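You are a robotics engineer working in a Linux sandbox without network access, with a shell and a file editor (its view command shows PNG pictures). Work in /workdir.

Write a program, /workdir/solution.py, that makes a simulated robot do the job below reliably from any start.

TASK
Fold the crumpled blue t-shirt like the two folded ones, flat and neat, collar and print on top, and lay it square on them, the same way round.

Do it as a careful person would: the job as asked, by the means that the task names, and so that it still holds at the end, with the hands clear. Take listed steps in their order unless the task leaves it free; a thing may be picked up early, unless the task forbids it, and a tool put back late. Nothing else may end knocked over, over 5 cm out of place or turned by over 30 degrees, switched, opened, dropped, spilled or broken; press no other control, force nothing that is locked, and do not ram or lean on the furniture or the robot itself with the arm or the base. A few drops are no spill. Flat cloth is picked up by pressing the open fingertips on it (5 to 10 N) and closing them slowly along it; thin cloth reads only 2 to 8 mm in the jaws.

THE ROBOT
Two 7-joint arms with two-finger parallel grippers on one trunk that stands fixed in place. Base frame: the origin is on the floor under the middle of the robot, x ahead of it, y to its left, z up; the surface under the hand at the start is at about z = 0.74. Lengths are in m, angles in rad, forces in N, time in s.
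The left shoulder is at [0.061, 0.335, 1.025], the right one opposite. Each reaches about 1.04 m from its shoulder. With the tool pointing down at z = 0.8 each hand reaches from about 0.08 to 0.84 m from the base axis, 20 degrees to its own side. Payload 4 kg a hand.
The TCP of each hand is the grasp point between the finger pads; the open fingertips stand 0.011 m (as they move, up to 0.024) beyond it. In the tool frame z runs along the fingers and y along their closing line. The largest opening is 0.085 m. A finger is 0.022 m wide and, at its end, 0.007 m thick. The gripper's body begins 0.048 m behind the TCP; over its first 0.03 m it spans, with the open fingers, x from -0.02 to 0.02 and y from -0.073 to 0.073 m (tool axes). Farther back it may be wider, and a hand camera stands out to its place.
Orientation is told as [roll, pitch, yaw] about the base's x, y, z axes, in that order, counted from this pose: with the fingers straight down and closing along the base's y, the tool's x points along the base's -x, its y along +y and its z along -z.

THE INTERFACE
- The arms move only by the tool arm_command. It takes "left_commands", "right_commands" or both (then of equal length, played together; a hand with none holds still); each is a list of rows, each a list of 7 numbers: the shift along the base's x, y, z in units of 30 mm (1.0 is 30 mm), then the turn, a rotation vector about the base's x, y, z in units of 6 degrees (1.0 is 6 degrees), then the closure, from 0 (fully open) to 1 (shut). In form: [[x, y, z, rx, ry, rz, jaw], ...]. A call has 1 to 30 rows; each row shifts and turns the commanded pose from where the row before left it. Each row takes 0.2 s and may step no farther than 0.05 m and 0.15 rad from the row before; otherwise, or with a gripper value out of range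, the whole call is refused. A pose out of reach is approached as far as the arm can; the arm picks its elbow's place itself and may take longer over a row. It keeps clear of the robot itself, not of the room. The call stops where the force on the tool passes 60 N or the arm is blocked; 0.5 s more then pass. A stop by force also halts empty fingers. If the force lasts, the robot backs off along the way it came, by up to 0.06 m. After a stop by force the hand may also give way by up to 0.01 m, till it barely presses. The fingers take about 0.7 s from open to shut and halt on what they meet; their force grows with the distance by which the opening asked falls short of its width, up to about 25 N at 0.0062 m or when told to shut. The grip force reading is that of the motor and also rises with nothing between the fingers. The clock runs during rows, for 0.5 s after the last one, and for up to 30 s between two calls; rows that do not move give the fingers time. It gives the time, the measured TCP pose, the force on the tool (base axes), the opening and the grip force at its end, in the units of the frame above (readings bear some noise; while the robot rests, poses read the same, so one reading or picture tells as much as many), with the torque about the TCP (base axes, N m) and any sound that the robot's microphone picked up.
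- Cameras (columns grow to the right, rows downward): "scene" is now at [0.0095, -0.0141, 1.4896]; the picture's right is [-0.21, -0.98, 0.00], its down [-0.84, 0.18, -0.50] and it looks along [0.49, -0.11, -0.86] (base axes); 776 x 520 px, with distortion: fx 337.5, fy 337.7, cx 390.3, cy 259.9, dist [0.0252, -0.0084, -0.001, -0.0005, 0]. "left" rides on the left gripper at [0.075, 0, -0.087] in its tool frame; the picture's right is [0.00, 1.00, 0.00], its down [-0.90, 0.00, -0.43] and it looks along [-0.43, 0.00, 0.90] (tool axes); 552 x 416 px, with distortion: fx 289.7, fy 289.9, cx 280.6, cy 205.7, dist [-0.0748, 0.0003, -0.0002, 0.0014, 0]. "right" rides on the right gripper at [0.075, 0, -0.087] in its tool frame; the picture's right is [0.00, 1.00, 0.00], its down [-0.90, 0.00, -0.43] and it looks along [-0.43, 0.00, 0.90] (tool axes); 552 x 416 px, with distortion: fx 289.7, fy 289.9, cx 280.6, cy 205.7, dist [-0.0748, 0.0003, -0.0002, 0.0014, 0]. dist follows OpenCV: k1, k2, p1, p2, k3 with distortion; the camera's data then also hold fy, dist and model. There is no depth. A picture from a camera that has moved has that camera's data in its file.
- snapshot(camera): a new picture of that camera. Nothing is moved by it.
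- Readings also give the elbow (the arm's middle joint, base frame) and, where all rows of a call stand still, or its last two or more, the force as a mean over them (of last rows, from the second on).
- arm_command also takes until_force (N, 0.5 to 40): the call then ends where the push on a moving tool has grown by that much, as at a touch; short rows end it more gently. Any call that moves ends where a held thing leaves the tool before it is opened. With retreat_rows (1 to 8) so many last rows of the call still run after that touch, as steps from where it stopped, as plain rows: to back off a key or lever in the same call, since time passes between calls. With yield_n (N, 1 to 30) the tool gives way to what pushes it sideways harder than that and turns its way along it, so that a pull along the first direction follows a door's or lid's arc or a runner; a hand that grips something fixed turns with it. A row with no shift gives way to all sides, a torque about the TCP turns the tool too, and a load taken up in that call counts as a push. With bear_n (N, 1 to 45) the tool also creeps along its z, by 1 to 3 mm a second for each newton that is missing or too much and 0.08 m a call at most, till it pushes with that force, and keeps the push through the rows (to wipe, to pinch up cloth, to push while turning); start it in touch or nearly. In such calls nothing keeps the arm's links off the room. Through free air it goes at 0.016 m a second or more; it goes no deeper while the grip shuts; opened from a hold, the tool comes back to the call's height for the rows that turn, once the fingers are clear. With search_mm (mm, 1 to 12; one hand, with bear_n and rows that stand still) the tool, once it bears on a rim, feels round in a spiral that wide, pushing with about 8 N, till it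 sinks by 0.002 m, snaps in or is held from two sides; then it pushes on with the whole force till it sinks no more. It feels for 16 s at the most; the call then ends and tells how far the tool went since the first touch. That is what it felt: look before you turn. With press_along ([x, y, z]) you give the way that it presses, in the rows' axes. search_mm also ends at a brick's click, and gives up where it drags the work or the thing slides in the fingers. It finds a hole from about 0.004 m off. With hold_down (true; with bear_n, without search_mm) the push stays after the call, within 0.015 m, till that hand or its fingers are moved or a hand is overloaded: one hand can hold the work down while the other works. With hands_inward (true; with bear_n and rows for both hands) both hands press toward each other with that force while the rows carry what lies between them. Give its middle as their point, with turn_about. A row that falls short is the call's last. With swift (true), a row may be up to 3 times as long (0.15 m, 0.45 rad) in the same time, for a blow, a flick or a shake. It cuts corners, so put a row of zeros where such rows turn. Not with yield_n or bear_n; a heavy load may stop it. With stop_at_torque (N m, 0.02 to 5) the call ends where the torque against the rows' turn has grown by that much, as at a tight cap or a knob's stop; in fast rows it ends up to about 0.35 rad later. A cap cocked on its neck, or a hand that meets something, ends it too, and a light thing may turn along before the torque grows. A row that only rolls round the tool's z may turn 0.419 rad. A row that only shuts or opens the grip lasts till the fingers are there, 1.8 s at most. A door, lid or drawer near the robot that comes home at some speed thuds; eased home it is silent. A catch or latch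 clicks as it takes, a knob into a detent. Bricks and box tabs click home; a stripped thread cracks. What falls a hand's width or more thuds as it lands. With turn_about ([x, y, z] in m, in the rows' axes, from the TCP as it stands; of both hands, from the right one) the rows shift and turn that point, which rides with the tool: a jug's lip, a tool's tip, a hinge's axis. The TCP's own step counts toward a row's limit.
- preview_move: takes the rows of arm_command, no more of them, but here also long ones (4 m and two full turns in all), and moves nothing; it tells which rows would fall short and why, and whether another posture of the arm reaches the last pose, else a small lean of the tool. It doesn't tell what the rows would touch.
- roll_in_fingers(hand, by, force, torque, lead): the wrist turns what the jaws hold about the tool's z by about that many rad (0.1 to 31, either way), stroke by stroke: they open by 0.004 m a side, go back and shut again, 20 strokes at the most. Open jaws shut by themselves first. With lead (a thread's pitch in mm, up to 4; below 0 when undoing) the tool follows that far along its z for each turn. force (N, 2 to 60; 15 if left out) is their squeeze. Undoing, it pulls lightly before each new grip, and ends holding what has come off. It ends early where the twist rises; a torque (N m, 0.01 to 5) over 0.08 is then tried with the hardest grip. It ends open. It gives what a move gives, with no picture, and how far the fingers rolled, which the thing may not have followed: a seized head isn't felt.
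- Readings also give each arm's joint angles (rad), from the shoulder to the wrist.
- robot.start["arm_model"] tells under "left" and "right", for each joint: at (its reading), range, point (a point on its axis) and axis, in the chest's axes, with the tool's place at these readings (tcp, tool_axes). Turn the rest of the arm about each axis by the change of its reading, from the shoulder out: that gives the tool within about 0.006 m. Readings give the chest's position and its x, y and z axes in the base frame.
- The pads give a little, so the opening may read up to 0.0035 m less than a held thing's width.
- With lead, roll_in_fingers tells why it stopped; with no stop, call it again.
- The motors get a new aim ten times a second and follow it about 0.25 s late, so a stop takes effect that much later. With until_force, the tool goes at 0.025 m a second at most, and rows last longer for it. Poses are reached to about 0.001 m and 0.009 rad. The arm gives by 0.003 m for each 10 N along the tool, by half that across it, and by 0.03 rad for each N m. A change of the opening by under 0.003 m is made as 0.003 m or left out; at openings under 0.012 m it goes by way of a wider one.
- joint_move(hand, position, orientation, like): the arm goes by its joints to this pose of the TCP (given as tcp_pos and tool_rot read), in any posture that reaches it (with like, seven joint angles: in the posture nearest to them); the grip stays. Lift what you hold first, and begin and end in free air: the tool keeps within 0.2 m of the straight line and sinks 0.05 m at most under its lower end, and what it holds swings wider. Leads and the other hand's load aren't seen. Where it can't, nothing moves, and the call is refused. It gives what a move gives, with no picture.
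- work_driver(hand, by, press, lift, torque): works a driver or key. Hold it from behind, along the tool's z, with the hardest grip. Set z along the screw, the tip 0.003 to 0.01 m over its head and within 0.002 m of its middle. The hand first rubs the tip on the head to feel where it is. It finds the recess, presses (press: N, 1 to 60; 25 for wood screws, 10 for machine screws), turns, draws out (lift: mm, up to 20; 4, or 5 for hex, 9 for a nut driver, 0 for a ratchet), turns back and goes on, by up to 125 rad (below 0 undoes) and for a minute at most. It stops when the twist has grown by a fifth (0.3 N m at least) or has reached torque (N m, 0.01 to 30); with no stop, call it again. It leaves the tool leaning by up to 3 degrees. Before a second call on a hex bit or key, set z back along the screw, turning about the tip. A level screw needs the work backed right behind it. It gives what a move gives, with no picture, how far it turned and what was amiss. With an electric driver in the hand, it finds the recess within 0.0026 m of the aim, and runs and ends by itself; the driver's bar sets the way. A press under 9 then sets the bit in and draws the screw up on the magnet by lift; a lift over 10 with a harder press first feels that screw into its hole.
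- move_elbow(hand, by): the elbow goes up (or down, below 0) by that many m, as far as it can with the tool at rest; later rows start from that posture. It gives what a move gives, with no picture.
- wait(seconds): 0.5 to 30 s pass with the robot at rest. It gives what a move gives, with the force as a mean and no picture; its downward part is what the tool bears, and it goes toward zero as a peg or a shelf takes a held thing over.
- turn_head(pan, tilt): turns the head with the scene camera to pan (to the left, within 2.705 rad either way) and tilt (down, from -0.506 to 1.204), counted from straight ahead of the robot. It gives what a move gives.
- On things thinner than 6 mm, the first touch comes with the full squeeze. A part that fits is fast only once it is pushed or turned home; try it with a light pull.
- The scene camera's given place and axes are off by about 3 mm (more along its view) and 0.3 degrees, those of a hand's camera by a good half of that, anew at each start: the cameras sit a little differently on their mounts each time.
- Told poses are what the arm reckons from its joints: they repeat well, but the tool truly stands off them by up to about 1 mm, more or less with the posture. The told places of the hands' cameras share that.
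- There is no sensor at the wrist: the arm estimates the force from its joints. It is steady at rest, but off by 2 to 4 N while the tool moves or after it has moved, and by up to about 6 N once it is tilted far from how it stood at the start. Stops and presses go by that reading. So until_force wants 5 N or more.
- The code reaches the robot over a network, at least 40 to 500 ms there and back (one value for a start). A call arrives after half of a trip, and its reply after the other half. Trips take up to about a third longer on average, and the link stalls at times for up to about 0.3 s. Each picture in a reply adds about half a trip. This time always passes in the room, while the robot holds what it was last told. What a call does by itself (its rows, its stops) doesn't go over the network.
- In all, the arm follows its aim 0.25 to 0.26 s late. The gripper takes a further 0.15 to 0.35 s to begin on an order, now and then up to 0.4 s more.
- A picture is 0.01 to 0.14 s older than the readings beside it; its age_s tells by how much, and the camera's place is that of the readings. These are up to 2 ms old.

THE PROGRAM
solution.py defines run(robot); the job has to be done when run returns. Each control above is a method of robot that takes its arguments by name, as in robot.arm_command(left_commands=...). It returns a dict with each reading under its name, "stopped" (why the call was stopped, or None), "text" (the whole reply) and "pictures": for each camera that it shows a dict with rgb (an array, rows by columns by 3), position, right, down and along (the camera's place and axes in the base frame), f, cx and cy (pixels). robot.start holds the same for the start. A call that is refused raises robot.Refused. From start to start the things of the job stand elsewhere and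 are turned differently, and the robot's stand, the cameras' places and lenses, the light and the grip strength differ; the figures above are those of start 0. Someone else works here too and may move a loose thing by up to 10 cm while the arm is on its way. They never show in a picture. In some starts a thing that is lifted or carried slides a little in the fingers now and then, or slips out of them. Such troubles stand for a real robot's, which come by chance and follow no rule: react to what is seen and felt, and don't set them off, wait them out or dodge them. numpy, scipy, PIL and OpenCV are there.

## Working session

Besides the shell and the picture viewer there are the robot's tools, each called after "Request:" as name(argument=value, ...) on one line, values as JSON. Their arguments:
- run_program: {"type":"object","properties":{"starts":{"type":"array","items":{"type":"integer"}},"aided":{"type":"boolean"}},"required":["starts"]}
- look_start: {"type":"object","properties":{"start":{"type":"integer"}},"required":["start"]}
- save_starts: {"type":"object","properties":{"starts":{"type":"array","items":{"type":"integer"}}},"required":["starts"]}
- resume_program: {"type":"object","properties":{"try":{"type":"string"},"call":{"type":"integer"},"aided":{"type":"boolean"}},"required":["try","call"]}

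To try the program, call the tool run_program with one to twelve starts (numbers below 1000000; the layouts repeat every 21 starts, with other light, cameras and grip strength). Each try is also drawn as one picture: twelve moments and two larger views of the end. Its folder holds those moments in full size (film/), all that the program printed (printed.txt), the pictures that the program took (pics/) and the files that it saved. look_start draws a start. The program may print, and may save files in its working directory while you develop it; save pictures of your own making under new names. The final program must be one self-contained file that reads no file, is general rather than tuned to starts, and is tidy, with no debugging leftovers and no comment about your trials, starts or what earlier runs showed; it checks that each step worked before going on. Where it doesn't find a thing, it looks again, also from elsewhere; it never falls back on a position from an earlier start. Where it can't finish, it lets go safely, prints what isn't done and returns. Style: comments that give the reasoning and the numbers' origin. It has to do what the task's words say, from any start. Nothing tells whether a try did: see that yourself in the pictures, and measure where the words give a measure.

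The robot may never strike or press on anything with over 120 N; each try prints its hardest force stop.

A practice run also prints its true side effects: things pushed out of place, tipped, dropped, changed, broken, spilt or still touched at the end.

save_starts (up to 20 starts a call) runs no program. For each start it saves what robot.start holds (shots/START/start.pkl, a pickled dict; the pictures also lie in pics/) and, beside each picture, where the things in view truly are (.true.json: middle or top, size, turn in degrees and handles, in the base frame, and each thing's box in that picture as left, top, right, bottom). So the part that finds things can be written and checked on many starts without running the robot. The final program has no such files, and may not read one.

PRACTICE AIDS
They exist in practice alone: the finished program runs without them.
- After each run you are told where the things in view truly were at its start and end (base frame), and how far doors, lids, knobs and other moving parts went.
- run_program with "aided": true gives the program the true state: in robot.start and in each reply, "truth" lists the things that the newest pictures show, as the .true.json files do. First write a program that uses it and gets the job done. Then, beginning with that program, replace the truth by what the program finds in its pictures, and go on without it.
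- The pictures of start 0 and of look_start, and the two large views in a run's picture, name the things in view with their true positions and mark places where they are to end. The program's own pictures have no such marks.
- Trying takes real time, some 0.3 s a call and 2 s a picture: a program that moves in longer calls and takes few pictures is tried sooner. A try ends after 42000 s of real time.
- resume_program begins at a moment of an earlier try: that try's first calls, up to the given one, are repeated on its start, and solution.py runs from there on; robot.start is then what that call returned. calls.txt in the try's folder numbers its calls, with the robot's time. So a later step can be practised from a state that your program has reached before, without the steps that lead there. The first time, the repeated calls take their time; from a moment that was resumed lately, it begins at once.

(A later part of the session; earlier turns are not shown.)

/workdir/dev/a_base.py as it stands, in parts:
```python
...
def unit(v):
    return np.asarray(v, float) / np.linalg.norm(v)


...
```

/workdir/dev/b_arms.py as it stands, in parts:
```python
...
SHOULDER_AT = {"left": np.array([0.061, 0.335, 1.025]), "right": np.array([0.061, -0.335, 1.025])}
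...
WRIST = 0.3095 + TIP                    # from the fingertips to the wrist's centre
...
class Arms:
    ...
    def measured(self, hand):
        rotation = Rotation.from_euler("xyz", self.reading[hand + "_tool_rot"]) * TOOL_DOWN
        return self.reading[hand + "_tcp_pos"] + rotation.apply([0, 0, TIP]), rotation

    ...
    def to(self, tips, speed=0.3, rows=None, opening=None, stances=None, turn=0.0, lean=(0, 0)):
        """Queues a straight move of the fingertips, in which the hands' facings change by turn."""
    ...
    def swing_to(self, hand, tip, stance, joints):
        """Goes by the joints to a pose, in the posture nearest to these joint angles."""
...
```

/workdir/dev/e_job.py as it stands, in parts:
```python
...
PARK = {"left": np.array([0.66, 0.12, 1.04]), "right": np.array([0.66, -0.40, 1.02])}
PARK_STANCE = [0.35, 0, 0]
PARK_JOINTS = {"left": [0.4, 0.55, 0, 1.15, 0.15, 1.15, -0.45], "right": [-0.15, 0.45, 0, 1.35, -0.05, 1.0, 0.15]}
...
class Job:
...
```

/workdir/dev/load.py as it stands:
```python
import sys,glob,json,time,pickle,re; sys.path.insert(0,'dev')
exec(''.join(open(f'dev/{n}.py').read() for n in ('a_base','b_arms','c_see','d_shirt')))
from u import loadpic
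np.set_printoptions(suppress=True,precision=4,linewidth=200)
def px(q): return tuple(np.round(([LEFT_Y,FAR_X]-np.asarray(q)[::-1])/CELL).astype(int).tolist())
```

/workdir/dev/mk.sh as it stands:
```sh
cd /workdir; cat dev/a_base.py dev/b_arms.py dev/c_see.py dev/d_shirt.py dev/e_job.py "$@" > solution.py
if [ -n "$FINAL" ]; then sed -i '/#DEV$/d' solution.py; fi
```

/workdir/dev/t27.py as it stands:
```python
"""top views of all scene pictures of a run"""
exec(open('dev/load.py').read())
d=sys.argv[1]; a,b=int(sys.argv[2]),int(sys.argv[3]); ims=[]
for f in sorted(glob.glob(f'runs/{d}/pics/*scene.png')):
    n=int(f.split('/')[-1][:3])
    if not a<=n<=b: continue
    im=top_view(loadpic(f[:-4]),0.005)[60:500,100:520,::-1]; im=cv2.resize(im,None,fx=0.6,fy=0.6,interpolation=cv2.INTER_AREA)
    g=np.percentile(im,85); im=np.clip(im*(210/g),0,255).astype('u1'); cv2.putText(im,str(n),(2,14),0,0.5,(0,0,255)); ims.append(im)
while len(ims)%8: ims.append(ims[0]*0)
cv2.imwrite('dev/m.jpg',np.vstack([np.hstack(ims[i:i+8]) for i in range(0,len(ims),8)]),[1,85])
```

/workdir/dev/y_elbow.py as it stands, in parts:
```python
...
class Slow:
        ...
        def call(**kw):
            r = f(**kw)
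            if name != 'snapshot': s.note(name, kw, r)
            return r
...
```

```bash
cd /workdir; cat > dev/story.sh <<'EOF'
# story.sh DIR : the steps of a run, one line per picture round
grep -v '^ *$' $1/printed.txt | grep -E "^#|^side|^span|^Setb|^waist|^half|^hem|^HOOK|^packet|^The shirt|^Not done|^Refused|!!" | awk '/snapshot snapshot<work/{printf "\n%s ", $1; next} /snapshot/{next} /^#/{ if($0~/stopped/ && $0!~/force on the tool changed/) printf "<<%s>> ", substr($0,index($0,"stopped"),90); n=split($5,a,"<"); if(a[n]!=last && a[n]!~/pinch|clear|park/) printf "%s ", a[n]; last=a[n]; next} /^waist|^half|^hem/{printf "{%s err %s} ", $1, $(NF-($1=="half"?2:0)); next} /^span/{printf "%.2f ", $2; next} /^side/{printf "{way %d ink %d} ", $3,$5; next} {printf "{%s} ", substr($0,1,130)}'; echo
EOF
for s in 7 11 3 10; do echo "=== $s"; sh dev/story.sh runs/023_start$s; done | cut -c1-330
```

```text
=== 7
work survey peek 
#9 take_ends stretch_and_lay open_up 0.48 stretch_and_lay open_up 
#19 {way -1 ink 145} lay_by_side 
#23 {waist err 0.5} halve 
#28 {half err 4.4} fold_onto_pile 
#36 lies_neatly peek {packet u -0.125 0.127 v -0.101 0.097 wheel [0.017 0.003] margins [ 2  8 14  6 13 19 19 14 22 14]} {The shirt is on the pile, with 2 mm to spare.} {HOOK off} take_off_pile 
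#47 take_ends stretch_and_lay open_up 0.40 stretch_and_lay open_up stretch_and_lay open_up 0.35 stretch_and_lay open_up stretch_and_lay open_up 0.23 stretch_and_lay open_up 
#70 {hem err 35.5} take_ends take_ends stretch_and_lay open_up 0.40 stretch_and_lay open_up stretch_and_lay open_up 0.26 stretch_and_lay open_up 
#89 {way 1 ink 0} lay_by_side 
#96 {waist err 4.1} halve 
#103 {half err 2.3} fold_onto_pile 
#111 lies_neatly peek {packet u -0.105 0.122 v -0.094 0.111 wheel [0.02  0.001] margins [ 9  5 15 13 18 19 24 14  8 11]} {The shirt is on the pile, with 5 mm to spare.} work neat 
=== 11
work survey peek 
#9 take_ends stretch_and_lay open_up 0.47 stretch_and_lay open_up 
#23 {way -1 ink 204} lay_by_side 
#27 {waist err 1.8} halve 
#32 {half err 2.3} fold_onto_pile 
#39 lies_neatly peek {packet u -0.112 0.125 v -0.094 0.1 wheel [0.017 0.007] margins [17  8 23 13 14 21 25 14 20 14]} {The shirt is on the pile, with 8 mm to spare.} {HOOK off} take_off_pile 
#49 take_ends stretch_and_lay open_up 0.26 stretch_and_lay open_up stretch_and_lay open_up 0.26 stretch_and_lay open_up stretch_and_lay open_up 0.27 stretch_and_lay open_up 
#72 {hem err 20.8} take_ends take_ends stretch_and_lay open_up 0.42 stretch_and_lay open_up stretch_and_lay open_up 0.30 stretch_and_lay open_up stretch_and_lay open_up 0.47 stretch_and_lay open_up 
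#97 {hem err 10.3} {way 1 ink 0} <<stopped in row 19 (left hand): the arm was blocked (upper arm on something outside); the c>> lay_by_side {Setback: a move was cut short} <<stopped in row 2 (left hand): the arm was blocked (upper arm on something outside); the co>> 
#104 take_ends stretch_and_lay open_up 0.49 stretch_and_lay open_up 
#116 {way 1 ink 0} lay_by_side 
#122 {waist err 3.3} halve 
#127 {half err 4.4} fold_onto_pile 
#133 lies_neatly peek {packet u -0.109 0.128 v -0.1 0.104 wheel [ 0.026 -0.009] margins [10 -1 20 12 12 19 20 14 15 14]} {The shirt is on the pile, with -1 mm to spare.} take_off_pile 
#143 take_ends stretch_and_lay open_up 0.45 stretch_and_lay open_up 
#153 take_ends take_ends stretch_and_lay open_up 0.39 stretch_and_lay open_up 
#165 {way -1 ink 457} lay_by_side 
#171 {waist err 2.0} halve 
#176 {half err 4.7} fold_onto_pile 
#183 lies_neatly peek {packet u -0.106 0.132 v -0.096 0.101 wheel [ 0.029 -0.004] margins [16 -4 17 14  7 19 24 14 19 14]} {The shirt is on the pile, with -4 mm to spare.} take_off_pile 
#193 {Setback: the cloth is not in the fingers} 
#196 {Setback: the cloth is not in the fingers} 
#199 take_ends stretch_and_lay open_up 0.31 stretch_and_lay open_up stretch_and_lay open_up 0.39 stretch_and_lay open_up stretch_and_lay open_up 0.29 stretch_and_lay open_up 
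#222 take_ends take_ends stretch_and_lay open_up 0.49 stretch_and_lay open_up 
#236 {way -1 ink 196} lay_by_side 
#242 {waist err 5.3} halve 
#247 {half err 8.4} fold_onto_pile 
#254 lies_neatly peek {packet u -0.119 0.122 v -0.098 0.097 wheel [0.024 0.005] margins [13  1 20 11 17 19 21 13 22 14]} {The shirt is on the pile, with 1 mm to spare.} work neat 
=== 3
work survey peek 
#9 take_ends stretch_and_lay open_up 0.48 stretch_and_lay open_up 
#19 {way -1 ink 158} lay_by_side 
#24 {waist err 0.8} {HOOK flap} stretch_and_lay <<stopped in row 4 (right hand): the held thing left the tool; the commanded pose is now the>> halve {     !! stopped in row 4 (right hand): the held thing left the tool; the commanded pose is now the measured one} {Setback: the cloth is not in the fingers} 
#32 take_ends stretch_and_lay open_up 0.47 stretch_and_lay open_up 
#42 {way 1 ink 0} lay_by_side 
#49 {waist err 4.6} halve 
#56 {half err 16.7} take_ends stretch_and_lay open_up 0.44 stretch_and_lay open_up stretch_and_lay open_up 0.33 stretch_and_lay open_up 
#73 {hem err 15.1} {way -1 ink 0} lay_by_side 
#80 {waist err 2.9} halve 
#85 {half err 4.5} fold_onto_pile 
#93 lies_neatly peek {packet u -0.107 0.116 v -0.099 0.112 wheel [ 0.024 -0.003] margins [ 3  1 17 13 24 19 20 14  8 14]} {The shirt is on the pile, with 1 mm to spare.} take_off_pile 
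#104 take_ends stretch_and_lay open_up 0.21 stretch_and_lay open_up stretch_and_lay open_up 0.35 stretch_and_lay open_up stretch_and_lay open_up 0.31 stretch_and_lay open_up 
#127 {     !! left hand out of reach, approached as far as the arm can: row 3 (row 3: joint 4 at its end (1 is at the shoulder); short b} {Setback: a move was cut short} 
#131 {     !! left hand out of reach, approached as far as the arm can: row 5 (row 5: joint 4 at its end (1 is at the shoulder); short b} {Setback: a move was cut short} 
#135 {     !! left hand out of reach, approached as far as the arm can: row 5 (row 5: joint 4 at its end (1 is at the shoulder); short b} {Setback: a move was cut short} 
#139 take_ends stretch_and_lay open_up 0.48 stretch_and_lay open_up stretch_and_lay open_up 0.35 stretch_and_lay open_up 
#156 {waist err 8.7} halve 
#163 {half err 5.1} fold_onto_pile 
#171 lies_neatly peek {packet u -0.122 0.118 v -0.099 0.098 wheel [0.008 0.003] margins [14 17 17 12 22 16 20 14 22 13]} {The shirt is on the pile, with 12 mm to spare.} work neat 
=== 10
work survey peek 
#9 take_ends stretch_and_lay open_up 0.45 stretch_and_lay open_up 
#19 {way -1 ink 150} lay_by_side 
#23 {waist err 0.3} {HOOK flap} stretch_and_lay halve 0.39 stretch_and_lay halve 
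#31 {hem err 3.6} stretch_and_lay lay_by_hem 0.29 stretch_and_lay lay_by_hem 
#38 take_ends stretch_and_lay open_up 0.49 stretch_and_lay open_up stretch_and_lay open_up 0.49 stretch_and_lay open_up 
#55 {hem err 1.5} stretch_and_lay lay_by_hem 0.28 stretch_and_lay lay_by_hem 
#62 take_ends stretch_and_lay open_up 0.39 stretch_and_lay open_up 
#72 {way 1 ink 12} lay_by_side 
#78 {waist err 19.3} {way -1 ink 400} lay_by_side 
#82 {waist err 1.6} halve 
#88 {half err 5.3} fold_onto_pile 
#95 lies_neatly peek {packet u -0.105 0.139 v -0.099 0.109 wheel [ 0.035 -0.004] margins [  7 -10  15  14   1  19  21  10  11  11]} {The shirt is on the pile, with -10 mm to spare.} take_off_pile 
#106 take_ends stretch_and_lay open_up 0.47 stretch_and_lay open_up 
#116 {way -1 ink 255} lay_by_side 
#121 {waist err 3.3} halve 
#126 {half err 1.4} fold_onto_pile 
#134 lies_neatly peek {packet u -0.106 0.126 v -0.099 0.098 wheel [0.014 0.001] margins [17 11 16 13 13 22 21 10 22 14]} {The shirt is on the pile, with 10 mm to spare.} work neat 
```

```bash
cd /workdir && grep -v '^ *$' runs/023_start11/printed.txt | grep -v '^     T' | awk '/^#9[0-9] |^#10[0-3] /{f=1} /^#104/{f=0} f' | cut -c1-200; echo; grep -v '^ *$' runs/023_start3/printed.txt | grep -v '^     T' | awk '/^#127 /{f=1} /^#133/{f=0} f' | cut -c1-220; for d in runs/023*; do echo $d max left elbow y: $(grep -E '^     l ' $d/printed.txt | sed 's/.*elb \[//; s/\]//' | awk '{print $2}' | sort -n | tail -8 | tr '\n' ' '); done; grep -n "FOLD_ENDS\[0\]" dev/old_e_job_019.py runs/018_start5/solution.py | cut -c1-200
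```

```text
#90 [4539s t=287.1] arm_command call<play<open_up 5 
     r [ 0.83  -0.36   0.854] face 0.42 z 0.46,0.15 F [1.3, 0.8, 1.8] o 0.0404 0.0 elb [ 0.41 -0.28  1.25]
#91 [4542s t=None] snapshot snapshot<search<look<open_up  
#92 [4726s t=295.6] arm_command call<play<pinch 13 
     r [ 0.506 -0.232  0.742] face 0.19 z 0.01,-0.01 F [-0.1, 1.8, 7.4] o 0.004 35.0 elb [ 0.3  -0.12  1.29]
#93 [4799s t=299.8] arm_command call<play<stretch_and_lay 12 
     l [ 0.42  -0.019  1.16 ] face 1.96 z 0.07,-0.08 F [0.8, -0.3, 0.4] o 0.0028 34.8 elb [0.16 0.2  1.41]
     r [ 0.42  -0.401  1.16 ] face 1.26 z 0.28,0.80 F [-0.6, 0.8, -2.6] o 0.004 34.3 elb [ 0.16 -0.41  1.42]
#94 [4855s t=303.1] arm_command call<stretch_and_lay<open_up 9 stopped in row 8 (right hand): the force on the tool changed by as much as was asked; the commanded pose now lies on the row's line, as f
     l [0.42  0.035 1.16 ] face 1.96 z 0.07,0.04 F [0.3, -4.4, 2.0] o 0.0028 34.8 elb [0.15 0.2  1.42]
     r [ 0.421 -0.454  1.159] face 1.24 z 0.30,0.65 F [0.3, 3.8, -1.5] o 0.004 34.7 elb [ 0.15 -0.41  1.43]
span 0.47387860628942174
#95 [4925s t=307.0] arm_command call<play<stretch_and_lay 12 
     l [0.766 0.027 0.78 ] face 1.98 z 0.23,-0.07 F [0.9, -1.1, 0.4] o 0.0028 35.1 elb [0.4  0.14 1.19]
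     r [ 0.765 -0.45   0.781] face 1.28 z 0.16,0.15 F [-0.1, 0.5, 0.1] o 0.004 35.0 elb [ 0.43 -0.39  1.21]
#96 [4961s t=309.4] arm_command call<play<open_up 5 
     l [0.765 0.028 0.856] face 1.98 z 0.24,-0.07 F [0.2, 1.2, -0.6] o 0.04 0.1 elb [0.39 0.15 1.22]
     r [ 0.765 -0.451  0.855] face 1.28 z 0.08,-0.01 F [1.2, 0.0, -1.4] o 0.04 0.0 elb [ 0.44 -0.36  1.21]
#97 [4964s t=None] snapshot snapshot<work  
pile now (array([0.473, 0.181]), np.float64(6.5437377353889925))
hem [-0.202  0.03   0.296  0.153  0.174  0.153  0.146] error 10.3
#98 [5162s t=321.9] arm_command call<play<pinch 22 
     l [ 0.525 -0.321  0.747] face -1.65 z -0.04,-0.47 F [2.7, 1.3, 3.0] o 0.004 34.7 elb [0.41 0.11 1.11]
     r [ 0.787 -0.448  0.743] face 0.89 z 0.18,0.22 F [0.1, -1.2, -0.1] o 0.0032 35.0 elb [ 0.45 -0.41  1.16]
side lay 1.0 ink 0 span 0.2910613738946338
#99 [5285s t=327.0] arm_command call<play<lay_by_side 30 stopped in row 19 (left hand): the arm was blocked (upper arm on something outside); the commanded pose is now the measured one
     l [ 0.335 -0.021  1.196] face -2.66 z -0.34,-0.46 F [1.4, -1.7, 0.3] o 0.0036 35.1 elb [0.3  0.39 1.36]
     r [ 0.355 -0.327  1.219] face -0.29 z 0.09,-0.71 F [1.1, 0.7, 1.4] o 0.0032 34.7 elb [ 0.08 -0.28  1.44]
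Setback: a move was cut short
#100 [5313s t=328.5] arm_command call<park<clear 30 stopped in row 2 (left hand): the arm was blocked (upper arm on something outside); the commanded pose is now the measured one
     l [ 0.325 -0.029  1.191] face -2.67 z -0.36,-0.46 F [1.7, -0.9, -0.3] o 0.0036 35.3 elb [0.31 0.39 1.36]
     r [ 0.354 -0.325  1.207] face -0.28 z 0.07,-0.72 F [1.8, 1.1, 1.0] o 0.0032 34.5 elb [ 0.08 -0.27  1.44]
#101 [5336s t=330.2] arm_command call<park<clear 2 
     l [ 0.329 -0.025  1.29 ] face -2.66 z -0.35,-0.47 F [1.1, 1.3, 0.3] o 0.0396 0.0 elb [0.3  0.33 1.37]
     r [ 0.355 -0.326  1.307] face -0.28 z 0.07,-0.72 F [0.4, -1.0, 0.4] o 0.0404 0.0 elb [ 0.06 -0.21  1.43]
#102 [5356s t=336.6] joint_move call<swing_to<park<clear  
     l [0.66 0.12 1.04] face 0.00 z 0.35,-0.00 F [0.7, -0.1, -0.8] o 0.0396 0.1 elb [0.26 0.25 1.39]
     r [ 0.355 -0.326  1.307] face -0.28 z 0.07,-0.72 F [1.3, -2.0, -0.1] o 0.0404 0.1 elb [ 0.07 -0.21  1.43]
#103 [5366s t=341.8] joint_move call<swing_to<park<clear  
     l [0.66 0.12 1.04] face 0.00 z 0.35,-0.00 F [1.3, -0.4, 0.3] o 0.0396 0.0 elb [0.26 0.25 1.39]
     r [ 0.66  -0.401  1.019] face 0.00 z 0.34,0.00 F [-1.6, 1.7, 1.6] o 0.0404 0.0 elb [ 0.24 -0.36  1.4 ]

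#127 [6616s t=None] snapshot snapshot<work  
pile now (array([0.498, 0.257]), np.float64(4.270134050037921))
#128 [6623s t=443.9] arm_command call<play<pinch 12 
     l [ 0.88  -0.287  0.815] face -0.67 z 0.71,-0.52 F [0.8, -1.6, 0.7] o 0.0405 0.1 elb [0.4  0.08 1.  ]
     r [ 0.573 -0.382  0.799] face 0.95 z 0.00,-0.01 F [0.6, 0.0, -0.1] o 0.04 0.0 elb [ 0.36 -0.23  1.31]
     !! left hand out of reach, approached as far as the arm can: row 3 (row 3: joint 4 at its end (1 is at the shoulder); short by 0.033 m and 0.087 rad)
Setback: a move was cut short
#129 [6640s t=452.4] arm_command call<park<clear 29 
     l [0.66  0.121 1.04 ] face 0.00 z 0.34,-0.00 F [0.3, -1.1, 0.3] o 0.04 0.0 elb [0.25 0.24 1.39]
     r [ 0.661 -0.4    1.02 ] face 0.01 z 0.34,0.01 F [-0.7, 2.1, 0.7] o 0.04 0.1 elb [ 0.29 -0.22  1.36]
#130 [6646s t=456.1] joint_move call<swing_to<park<clear  
     l [0.66  0.121 1.04 ] face 0.00 z 0.34,0.00 F [0.4, -1.5, -1.0] o 0.04 0.0 elb [0.25 0.24 1.38]
     r [ 0.66 -0.4   1.02] face -0.00 z 0.34,-0.00 F [0.0, -0.7, -0.1] o 0.04 0.1 elb [ 0.24 -0.36  1.4 ]
#131 [6648s t=None] snapshot snapshot<work  
pile now (array([0.498, 0.257]), np.float64(4.365116899153021))
#132 [6655s t=460.0] arm_command call<play<pinch 14 
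     l [ 0.873 -0.304  0.817] face -0.64 z 0.72,-0.54 F [1.6, -0.4, 0.9] o 0.04 0.1 elb [0.39 0.07 0.99]
     r [ 0.574 -0.381  0.8  ] face 0.95 z 0.00,0.00 F [0.5, 1.9, 1.2] o 0.04 0.0 elb [ 0.33 -0.4   1.34]
     !! left hand out of reach, approached as far as the arm can: row 5 (row 5: joint 4 at its end (1 is at the shoulder); short by 0.02 m and 0.035 rad)
Setback: a move was cut short
runs/023_start10 max left elbow y: 0.29 0.3 0.3 0.31 0.31 0.32 0.32 0.34
runs/023_start11 max left elbow y: 0.3 0.31 0.31 0.32 0.32 0.33 0.39 0.39
runs/023_start3 max left elbow y: 0.28 0.28 0.29 0.29 0.29 0.29 0.3 0.3
runs/023_start7 max left elbow y: 0.29 0.29 0.29 0.29 0.3 0.3 0.31 0.31
dev/old_e_job_019.py:302:        edge = Frame(self.pile.world((FOLD_ENDS[0] - FOLDED_LENGTH / 2, -0.081)), self.pile.angle)
```

```bash
cd /workdir && for d in runs/021_* runs/023_*; do grep -E "^half|^packet|^pile [^n]" $d/printed.txt | awk -v d=$d '/^pile/{p=$0; sub(/.*\] /,"",p); next} /^half/{h=$0; sub(/.*seen /,"",h); sub(/ area.*/,"",h); next} {s=$0; sub(/ margins.*/,"",s); print substr(d,6), h, "|", s}'; done; python3 dev/t27.py 023_start10 28 125
```

```text
021_start1 [ 0.088  0.005  0.234 -0.013  0.009  0.1    0.15   0.166] error 3.5 | packet u -0.117 0.11 v -0.103 0.102 wheel [0.01  0.007]
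021_start2 [ 0.081  0.004  0.226 -0.011  0.001  0.094  0.174  0.16 ] error 2.3 | packet u -0.128 0.111 v -0.102 0.094 wheel [0.006 0.002]
021_start4 [ 0.096  0.007  0.233 -0.025  0.013  0.082  0.161  0.152] error 10.2 | packet u -0.14 0.113 v -0.097 0.094 wheel [-0.003  0.004]
021_start4 [ 0.077  0.01   0.216  0.001 -0.002  0.101  0.163  0.156] error 5.3 | packet u -0.119 0.101 v -0.095 0.109 wheel [-0.002 -0.003]
021_start6 [ 0.081  0.007  0.224 -0.011  0.001  0.092  0.163  0.161] error 2.1 | packet u -0.126 0.104 v -0.1 0.099 wheel [-0.001  0.007]
023_start10 [ 0.098  0.005  0.236  0.014 -0.001  0.102  0.164  0.157] error 5.3 | packet u -0.105 0.139 v -0.099 0.109 wheel [ 0.035 -0.004]
023_start10 [ 0.083  0.004  0.227 -0.005  0.006  0.103  0.164  0.166] error 1.4 | packet u -0.106 0.126 v -0.099 0.098 wheel [0.014 0.001]
023_start11 [ 0.086  0.004  0.236 -0.005 -0.007  0.088  0.166  0.16 ] error 2.3 | packet u -0.112 0.125 v -0.094 0.1 wheel [0.017 0.007]
023_start11 [ 0.092  0.004  0.232  0.015 -0.011  0.106  0.155  0.163] error 4.4 | packet u -0.109 0.128 v -0.1 0.104 wheel [ 0.026 -0.009]
023_start11 [0.098 0.004 0.24  0.005 0.001 0.097 0.163 0.158] error 4.7 | packet u -0.106 0.132 v -0.096 0.101 wheel [ 0.029 -0.004]
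023_start11 [ 0.098  0.007  0.239 -0.016  0.012  0.107  0.16   0.155] error 8.4 | packet u -0.119 0.122 v -0.098 0.097 wheel [0.024 0.005]
023_start3 [0.098 0.003 0.223 0.    0.002 0.083 0.157 0.163] error 4.5 | packet u -0.107 0.116 v -0.099 0.112 wheel [ 0.024 -0.003]
023_start3 [ 0.079  0.007  0.219 -0.014  0.006  0.104  0.169  0.159] error 5.1 | packet u -0.122 0.118 v -0.099 0.098 wheel [0.008 0.003]
023_start7 [ 0.091  0.005  0.237 -0.012 -0.008  0.085  0.162  0.159] error 4.4 | packet u -0.125 0.127 v -0.101 0.097 wheel [0.017 0.003]
023_start7 [ 0.083  0.005  0.222  0.006 -0.008  0.102  0.16   0.167] error 2.3 | packet u -0.105 0.122 v -0.094 0.111 wheel [0.02  0.001]
```

View /workdir/dev/m.jpg

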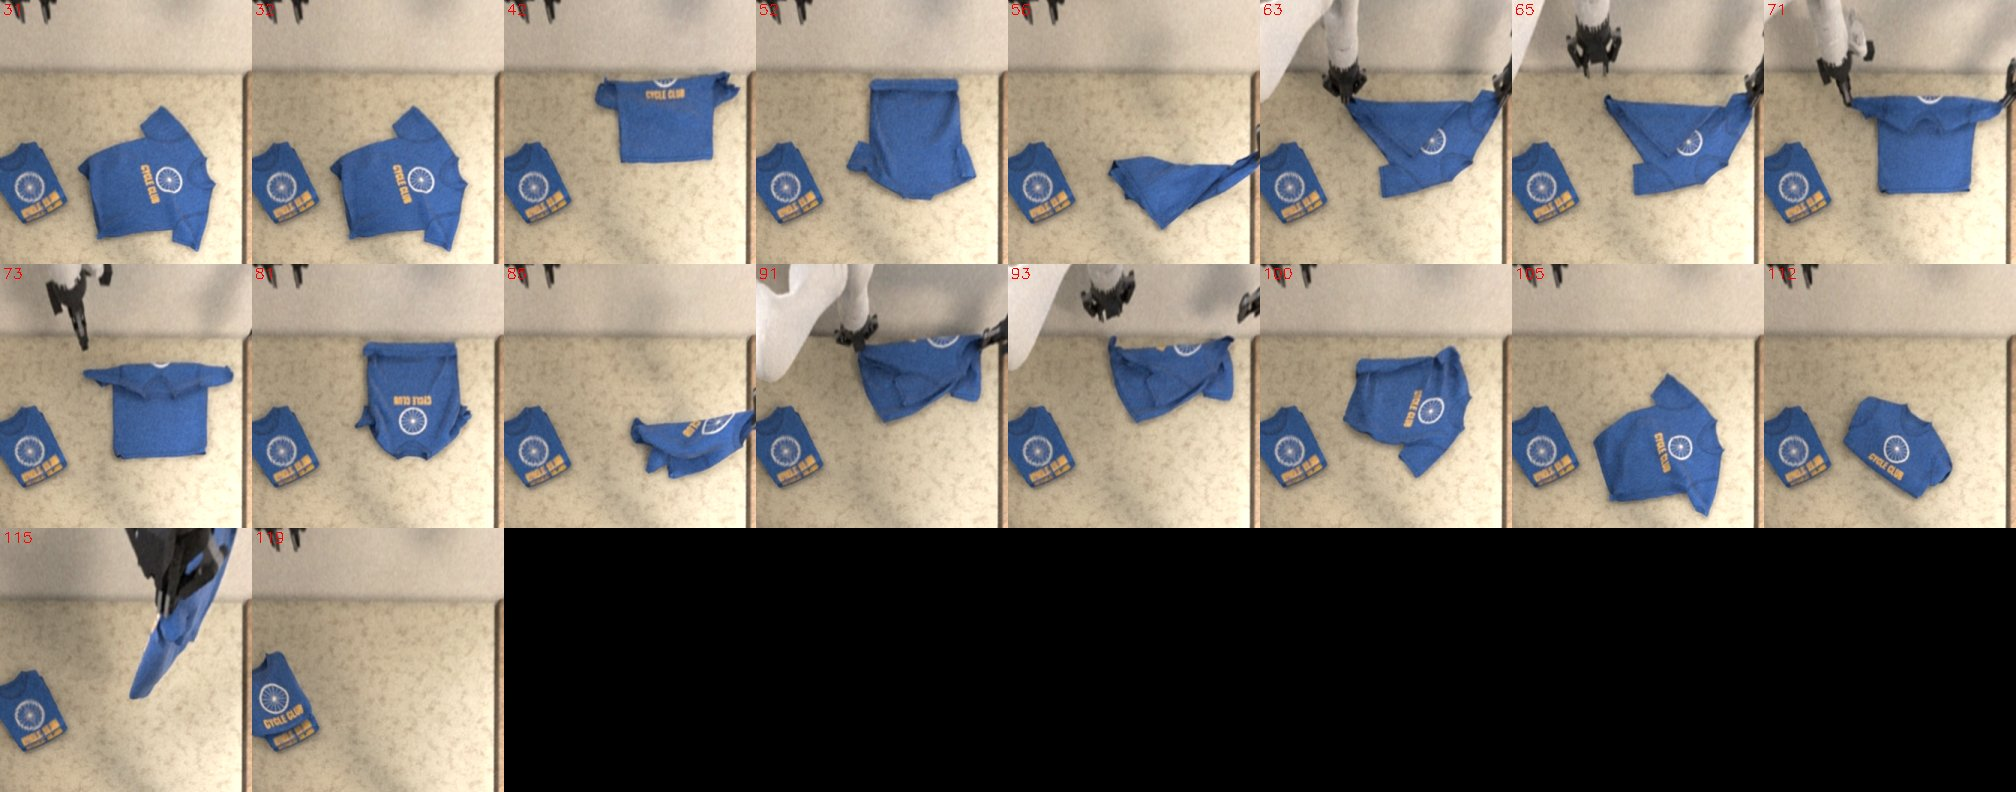

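```bash
cd /workdir && cat > dev/y_elbow2.py <<'EOF'

def sw(arms, h):
    tip, R = arms.measured(h); w = tip - WRIST * R.apply([0, 0, 1]); S = SHOULDER_AT[h]
    l = unit(w - S); up = unit(np.array([0, 0, 1]) - l * l[2]); e = np.array(arms.reading[h + '_elbow']) - S
    return f"t {arms.reading['time_s']} sw {np.arctan2(e @ np.cross(up, l), e @ up):.2f} elb {np.round(arms.reading[h + '_elbow'], 3)} tip {tip.round(4)}"
def run(robot):
    job = Job(robot); arms = job.arms
    for h in ('right', 'left'): arms.swing_to(h, PARK[h], PARK_STANCE, PARK_JOINTS[h])
    for tip, faces in (((0.6, -0.2, 0.9), (1.5, -1.8, -0.8, 0.2, 1.0)), ((0.5, -0.02, 1.15), (0, -1.2, -2.0, -0.5))):
        for f in faces:
            arms.to({'left': np.array(tip)}, 0.6, turn=f - arms.pose['left'][5]); ok = arms.run(); print(f, ok, sw(arms, 'left'))
            arms.call('move_elbow', hand='left', by=0.2); print('      ->', sw(arms, 'left'), [l for l in arms.reading['text'].split('\n') if not l.startswith(('left_', 'right_', 'chest', 'head', 'time'))][:2])
EOF
sh dev/mk.sh dev/y_elbow2.py
```

```text
(no output)
```

Request:
run_program(starts=[5], aided=true)

```text
start 5: the program ran to its end; ended at 48 s after 20 calls; force stops 0; side effects: none; picture: runs/024_start5/film.png
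truly, at the start (base frame, m): blue t-shirt middle [0.681, -0.101, 0.765], its own corners (two of the hem, then the upper outer ends) [[0.62, -0.13, 0.742], [0.69, -0.124, 0.767], [0.628, -0.037, 0.741], [0.693, -0.18, 0.741]], the middle of its top edge [0.716, -0.006, 0.741], 20% lying open; folded blue t-shirt middle [0.685, 0.242, 0.771], turned -82.0 degrees; folded blue t-shirt middle [0.687, 0.239, 0.75], turned -84.0 degrees; hub axle middle [0.225, -0.58, 0.833], turned 180.0 degrees
truly, at the end (base frame, m): blue t-shirt middle [0.681, -0.101, 0.765], its own corners (two of the hem, then the upper outer ends) [[0.62, -0.13, 0.742], [0.69, -0.124, 0.767], [0.628, -0.037, 0.741], [0.693, -0.18, 0.741]], the middle of its top edge [0.716, -0.006, 0.741], 20% lying open
1.5 True t 18.9 sw -0.99 elb [ 0.211 -0.015  1.212] tip [ 0.6002 -0.1992  0.8988]
      -> t 21.2 sw -0.34 elb [0.255 0.047 1.268] tip [ 0.5997 -0.2005  0.8999] ['left hand out of reach, approached as far as the arm can: row 1']
-1.8 True t 24.9 sw 0.73 elb [0.378 0.157 1.239] tip [ 0.6005 -0.1992  0.8996]
      -> t 27.2 sw 0.12 elb [0.315 0.107 1.275] tip [ 0.6007 -0.1993  0.9001] ['left hand out of reach, approached as far as the arm can: row 1']
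-0.8 True t 28.6 sw -0.51 elb [0.258 0.041 1.258] tip [ 0.6006 -0.1993  0.8995]
      -> t 30.3 sw -0.15 elb [0.289 0.08  1.274] tip [ 0.6008 -0.1993  0.9001] ['left hand out of reach, approached as far as the arm can: row 1']
0.2 True t 31.8 sw -0.76 elb [0.241 0.015 1.238] tip [ 0.6002 -0.1996  0.8994]
      -> t 33.9 sw -0.19 elb [0.285 0.076 1.273] tip [ 0.6006 -0.199   0.8996] ['left hand out of reach, approached as far as the arm can: row 1']
1.0 True t 35.1 sw -0.65 elb [0.247 0.027 1.249] tip [ 0.6001 -0.2001  0.9   ]
      -> t 37.0 sw -0.19 elb [0.284 0.076 1.274] tip [ 0.6004 -0.1999  0.9001] ['left hand out of reach, approached as far as the arm can: row 1']
0 True t 38.6 sw -0.04 elb [0.212 0.199 1.395] tip [ 0.5004 -0.0193  1.1501]
      -> t 39.5 sw -0.04 elb [0.213 0.198 1.394] tip [ 0.5003 -0.0192  1.1496] ['left hand out of reach, approached as far as the arm can: row 1']
-1.2 True t 41.1 sw 0.40 elb [0.257 0.239 1.386] tip [ 0.5008 -0.0188  1.1499]
      -> t 42.4 sw 0.27 elb [0.243 0.228 1.39 ] tip [ 0.5005 -0.0189  1.1501] ['left hand out of reach, approached as far as the arm can: row 1']
-2.0 True t 43.7 sw 0.43 elb [0.261 0.242 1.384] tip [ 0.5005 -0.0189  1.1493]
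      -> t 45.0 sw 0.29 elb [0.245 0.231 1.389] tip [ 0.5006 -0.0192  1.1499] ['left hand out of reach, approached as far as the arm can: row 1']
-0.5 True t 46.7 sw -0.51 elb [0.183 0.143 1.381] tip [ 0.5003 -0.0197  1.1496]
      -> t 48.0 sw -0.37 elb [0.19  0.16  1.387] tip [ 0.5005 -0.0193  1.1497] ['left hand out of reach, approached as far as the arm can: row 1']
```

```bash
cd /workdir; ls dev; cat dev/mk.sh; wc -l dev/a_base.py dev/b_arms.py dev/c_see.py dev/d_shirt.py dev/e_job.py; cat dev/a_base.py dev/b_arms.py
```

```text
a.png
a_base.py
b_arms.py
c_see.py
d_shirt.py
e_job.py
fake.py
fake2.py
fin.py
kin.pkl
kin.py
lib0.py
lib1.py
load.py
log.sh
m.jpg
m1.jpg
m2.jpg
mk.sh
mont.py
old_a_base_019.py
old_b_arms_019.py
old_c_see_019.py
old_d_shirt_012.py
old_d_shirt_014.py
old_d_shirt_016.py
old_d_shirt_019.py
old_e_job_007.py
old_e_job_009.py
old_e_job_012.py
old_e_job_014.py
old_e_job_016.py
old_e_job_019.py
p1.py
res.py
story.sh
t1.py
t10.py
t11.py
t12.py
t13.py
t14.py
t15.py
t16.py
t17.py
t18.py
t19.py
t2.py
t20.py
t21.py
t22.py
t23.py
t24.py
t25.py
t26.py
t27.py
t28.py
t29.py
t3.py
t30.py
t31.py
t4.py
t5.py
t6.py
t7.py
t8.py
t9.py
top.log
tops.py
u.py
x6.py
y_air.py
y_elbow.py
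y_elbow2.py
y_hooks.py
y_pat.py
y_resume.py
z_debug.py
cd /workdir; cat dev/a_base.py dev/b_arms.py dev/c_see.py dev/d_shirt.py dev/e_job.py "$@" > solution.py
if [ -n "$FINAL" ]; then sed -i '/#DEV$/d' solution.py; fi
   87 dev/a_base.py
  193 dev/b_arms.py
  132 dev/c_see.py
  195 dev/d_shirt.py
  495 dev/e_job.py
 1102 total
"""Folds the crumpled blue t-shirt and lays it on the pile of folded ones.

The cloth is limp and keeps no crease, so every fold is made by hanging the shirt from two
pinches and laying it down along a path:

1. open it up by two far-apart corners, till one of its sides lies free;
2. lay it flat and print up by the hem corner and the sleeve tip of that side;
3. hang it from the middle of both side seams and lay it down with the lower half underneath;
4. hang it from its right fold line and lay it on the pile in an S, which folds both sides under.

After each step a picture decides which step comes next, so a slip or a shirt that someone has
moved only sets the job back. At the end the result is measured from above, and redone if need be.
Lengths are in m and angles in rad; heights count from the table top.
"""
import collections
import itertools

import cv2
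import numpy as np
from scipy import ndimage as ndi
from scipy.spatial import cKDTree
from scipy.spatial.distance import cdist
from scipy.spatial.transform import Rotation

HANDS = ("left", "right")
TABLE = 0.74        # z of the table top, as given


# ---------------------------------------------------------------- plane geometry

def unit(v):
    return np.asarray(v, float) / np.linalg.norm(v)


def dist(a, b):
    return np.linalg.norm(np.asarray(a, float) - b, axis=-1)


def heading(v):
    return np.arctan2(v[1], v[0])


def toward(angle):
    return np.array([np.cos(angle), np.sin(angle)])


def wrap(angle):
    return (angle + np.pi) % (2 * np.pi) - np.pi


def leftward(v):
    return np.array([-v[1], v[0]])


def above(xy, height):
    return np.array([xy[0], xy[1], TABLE + height])


def other(hand):
    return HANDS[1 - HANDS.index(hand)]


def resample(line, step):
    """Points at equal steps along a polyline."""
    line = np.asarray(line, float)
    length = np.r_[0, np.cumsum(dist(line[1:], line[:-1]))]
    at = np.arange(0, length[-1], step)
    return np.stack([np.interp(at, length, line[:, 0]), np.interp(at, length, line[:, 1])], 1)


def rectangle(size):
    return np.array([(-1, -1), (1, -1), (1, 1), (-1, 1)]) * size / 2


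class Frame:
    """Coordinates on the table: u along a heading, v to its left."""

    def __init__(self, origin, angle):
        self.origin, self.angle = np.asarray(origin, float), wrap(angle)
        self.axes = np.array([toward(angle), leftward(toward(angle))])

    def world(self, points):
        return self.origin + np.asarray(points) @ self.axes

    def local(self, points):
        return (np.asarray(points) - self.origin) @ self.axes.T


# ---------------------------------------------------------------- the arms

SHOULDER_AT = {"left": np.array([0.061, 0.335, 1.025]), "right": np.array([0.061, -0.335, 1.025])}
UPPER_ARM, FOREARM = 0.421, 0.314       # link lengths, from robot.start["arm_model"]
TIP = 0.024                             # the shut fingertips stand this far beyond the TCP
WRIST = 0.3095 + TIP                    # from the fingertips to the wrist's centre
JAWS = 0.085                            # largest opening
TOOL_DOWN = Rotation.from_matrix(np.diag([-1.0, 1.0, -1.0]))
HAND_CAMERA = np.array([0.075, 0, -0.087 - TIP])    # from the fingertips, in the tool's axes
# Balls that cover a hand: distance behind the fingertips, offset to the camera's side, radius.
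# Five more cover the arm; those at the elbow are large, since the arm picks the elbow's place itself.
HAND_BALLS = np.array([(0.03, 0, 0.02), (0.09, 0, 0.045), (0.16, 0, 0.045), (0.24, 0, 0.05),
                       (WRIST, 0, 0.055), (0.111, 0.075, 0.025), (0.19, 0.055, 0.04)])
BALL_RADII = np.r_[HAND_BALLS[:, 2], 0.06, 0.07, 0.085, 0.08, 0.07]


def tool_rotation(stance):
    """The tool's rotation for a stance [lean x, lean y, facing], or for an array of them.

    The hand starts upright, its camera toward the heading "facing" and its fingers closing across
    that; the fingers then swing toward the lean vector by its length in rad. With the lean along
    the facing both fingertips stay level, so such a hand can pinch on the table.
    """
    x, y, facing = np.moveaxis(np.asarray(stance, float), -1, 0)
    return (Rotation.from_rotvec(np.stack([y, -x, 0 * x], -1))
            * Rotation.from_rotvec(np.stack([0 * x, 0 * x, facing + np.pi], -1)) * TOOL_DOWN)


def postures(hand, tip, stances):
    """For an array of stances: the balls that cover the arm (elbow up), and how strained it is."""
    axes = tool_rotation(stances).as_matrix()
    x, z = axes[:, :, 0], axes[:, :, 2]
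    balls = tip - HAND_BALLS[:, :1] * z[:, None] + HAND_BALLS[:, 1:2] * x[:, None]
    wrist = tip - WRIST * z
    length = dist(wrist, SHOULDER_AT[hand])[:, None]
    line = (wrist - SHOULDER_AT[hand]) / length
    up = np.array([0, 0, 1.0]) - line * line[:, 2:]
    foot = (UPPER_ARM ** 2 - FOREARM ** 2 + length ** 2) / (2 * length)
    rise = np.sqrt(np.maximum(UPPER_ARM ** 2 - foot ** 2, 0))
    elbow = SHOULDER_AT[hand] + foot * line + rise * up / dist(up, 0)[:, None]
    forearm = wrist[:, None] + np.array([0.33, 0.67, 1.0])[:, None] * (elbow - wrist)[:, None]
    upper_arm = elbow[:, None] + np.array([0.25, 0.5])[:, None] * (SHOULDER_AT[hand] - elbow)[:, None]
    along, outward = (wrist - elbow) / FOREARM, toward(heading(line.T))
    bend = np.arccos(np.clip(np.sum(along * z, -1), -1, 1))
    droop = np.sum(np.cross(along, z)[:, :2] * leftward(outward).T, 1)
    forward = np.sum((elbow - SHOULDER_AT[hand])[:, :2] * outward.T, 1)
    excess = ((length[:, 0] - 0.69) / 0.02,     # the arm is straight at 0.735 m
              (0.29 - length[:, 0]) / 0.02,     # and folded at 0.24 m
              (bend - 1.75) / 0.1,              # the wrist bends by 2.04 rad at most
              (0.25 - droop) / 0.1,             # and has to flip over to bend upward
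              (0.16 - forward) / 0.04,          # an upright upper arm lets the elbow swing about
              (0.32 - wrist[:, 0]) / 0.04,      # and so does a wrist near the chest
              (wrist[:, 1] - 0.22) / 0.03)      # the elbow stands 0.12 m further left, by the side wall
    return np.concatenate([balls, forearm, upper_arm], 1), sum(np.maximum(e, 0) ** 2 for e in excess)


def choose_stances(poses, tips, facings, wall, level=False, free=False, lean=(0, 0)):
    """Stances for the hands in tips: within reach, clear of each other and little changed.

    A level hand leans only along its facing; any other leans as it needs, by preference as in
    lean. With free, the facing of a level hand is no more than a wish. wall is the back wall's x.
    """
    options = {}
    for hand in HANDS:
        now = poses[hand]
        if hand not in tips:
            options[hand] = now[None, 3:6], postures(hand, now[:3], now[None, 3:6])[0], np.zeros(1)
            continue
        tip = np.asarray(tips[hand], float)
        if level:
            radial = heading(tip - SHOULDER_AT[hand])
            choices = radial + (np.arange(-1.9, 1.91, 0.06) if free
                                else wrap(facings[hand] - radial) + np.arange(-0.3, 0.31, 0.1))
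            # Leaning back by more than 0.42 rad would bring the hand's camera near the table.
            facing, size = (a.ravel() for a in np.meshgrid(choices, np.arange(-0.42, 1.2, 0.06)))
            stances = np.c_[(size * toward(facing)).T, facing]
            # The fingers are alike, so a facing half a turn off does as well.
            cost = (0.8 if free else 20) * np.sin(facing - facings[hand]) ** 2
            cost += 0.1 * (facing - radial) ** 2 + size ** 2
        else:
            leans = np.mgrid[-0.72:1.45:0.08, -1.12:1.13:0.08].reshape(2, -1).T
            stances = np.c_[leans, np.full(len(leans), facings[hand])]
            cost = dist(leans, lean) ** 2 + 0.5 * dist(leans, now[3:5]) ** 2
        balls, strain = postures(hand, tip, stances)
        strain += (np.maximum((balls[..., 0] + BALL_RADII).max(1) - wall + 0.03, 0) / 0.01) ** 2
        best = np.argsort(cost + strain)[:200]
        options[hand] = stances[best], balls[best], (cost + strain)[best]
    a, b = (options[hand][1].reshape(-1, 3) for hand in HANDS)
    count = len(BALL_RADII)
    apart = cdist(a, b).reshape(-1, count, len(b) // count, count) - BALL_RADII[:, None, None] - BALL_RADII
    # The robot refuses to bring its arms closer than about 0.03 m; a gap of 0.055 m leaves a margin.
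    crowding = (np.maximum(0.055 - apart.min((1, 3)), 0) / 0.02) ** 2
    cost = options["left"][2][:, None] + options["right"][2] + crowding
    picks = np.unravel_index(np.argmin(cost), cost.shape)
    return {hand: options[hand][0][i] for hand, i in zip(HANDS, picks) if hand in tips}


class Arms:
    """Keeps each hand's commanded pose as [fingertips x, y, z, lean x, lean y, facing, opening].

    Moves are queued with to() and by() and then played in as few calls as possible by run().
    """

    def __init__(self, robot):
        self.robot, self.reading, self.wall = robot, robot.start, np.inf
        self.pose, self.rotation, self.queue, self.used = {}, {}, [], set()
        for hand in HANDS:
            self.sync(hand, self.opening(hand))

    def opening(self, hand):
        return self.reading[hand + "_opening"]

    def measured(self, hand):
        rotation = Rotation.from_euler("xyz", self.reading[hand + "_tool_rot"]) * TOOL_DOWN
        return self.reading[hand + "_tcp_pos"] + rotation.apply([0, 0, TIP]), rotation

    def sync(self, hand, opening):
        """Takes the measured pose as the commanded one, as the robot does after a stop."""
        tip, rotation = self.measured(hand)
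        x, _, z = rotation.as_matrix().T
        lean = np.arccos(np.clip(-z[2], -1, 1)) * toward(heading(z))
        facing = heading(Rotation.from_rotvec([-lean[1], lean[0], 0]).apply(x))
        self.pose[hand], self.rotation[hand] = np.r_[tip, lean, facing, opening], rotation

    def last(self):
        return self.queue[-1] if self.queue else self.pose

    def tip(self, hand):
        return self.last()[hand][:3].copy()

    def to(self, tips, speed=0.3, rows=None, opening=None, stances=None, turn=0.0, lean=(0, 0)):
        """Queues a straight move of the fingertips, in which the hands' facings change by turn."""
        start = self.last()
        stances = stances or choose_stances(start, tips, {h: start[h][5] + turn for h in tips}, self.wall, lean=lean)
        goals = {h: np.r_[tips[h], stances[h], start[h][6] if opening is None else opening] for h in tips}
        if rows is None:
            # A row takes 0.2 s; it may turn 0.15 rad, or more if the call is swift (over 0.25 m/s).
            angle = max(dist(goals[h][3:6], start[h][3:6]) for h in tips)
            length = max(dist(goals[h][:3], start[h][:3]) for h in tips) + TIP * angle
            rows = int(np.ceil(max(length / (0.2 * speed), angle / max(0.14, 0.5 * speed), 1)))
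        for part in np.arange(1, rows + 1) / rows:
            self.queue.append({h: start[h] + part * (goals.get(h, start[h]) - start[h]) for h in HANDS})
        self.used |= set(tips)

    def by(self, hands, shift, speed=0.3, rows=None, opening=None):
        """Queues the same shift for these hands, with their stances kept."""
        self.to({h: self.tip(h) + shift for h in hands}, speed, rows, opening,
                {h: self.last()[h][3:6] for h in hands})

    def call(self, control, **arguments):
        """Uses one of the robot's controls. False if it was refused or stopped."""
        try:
            self.reading = getattr(self.robot, control)(**arguments)
        except self.robot.Refused as reason:
            print("Refused:", reason)
            return False
        return not self.reading["stopped"]

    def run(self, **options):
        """Plays the queue. False if the robot stopped or fell short; the rest is then dropped."""
        queue, hands, self.queue, self.used = self.queue, self.used, [], set()
        for first in range(0, len(queue), 30):
            rows = {hand: [] for hand in hands}
            for poses in queue[first:first + 30]:
                for hand in hands:
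                    pose, rotation = poses[hand], tool_rotation(poses[hand][3:6])
                    shift = (pose[:3] - rotation.apply([0, 0, TIP])
                             - self.pose[hand][:3] + self.rotation[hand].apply([0, 0, TIP]))
                    turn = (rotation * self.rotation[hand].inv()).as_rotvec()
                    closure = np.clip(1 - pose[6] / JAWS, 0, 1)
                    rows[hand].append(np.r_[shift / 0.03, turn / np.radians(6), closure].round(6).tolist())
                    self.pose[hand], self.rotation[hand] = pose, rotation
            steps = np.vstack(list(rows.values()))
            # A plain row may shift by 0.05 m and turn by 0.15 rad: 1.67 and 1.43 in the rows' units.
            swift = dist(steps[:, :3], 0).max() > 1.65 or dist(steps[:, 3:6], 0).max() > 1.42
            done = self.call("arm_command", **{h + "_commands": r for h, r in rows.items()},
                             **(dict(options, swift=True) if swift else options))
            astray = [h for h in hands if not done or dist(self.measured(h)[0], self.pose[h][:3]) > 0.015]
            for hand in astray:
                self.sync(hand, self.pose[hand][6])
            if astray:
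                return False
        return True

    def swing_to(self, hand, tip, stance, joints):
        """Goes by the joints to a pose, in the posture nearest to these joint angles."""
        rotation = tool_rotation(stance)
        self.call("joint_move", hand=hand, position=(tip - rotation.apply([0, 0, TIP])).tolist(),
                  orientation=(rotation * TOOL_DOWN.inv()).as_euler("xyz").tolist(), like=joints)
        self.sync(hand, self.pose[hand][6])
```

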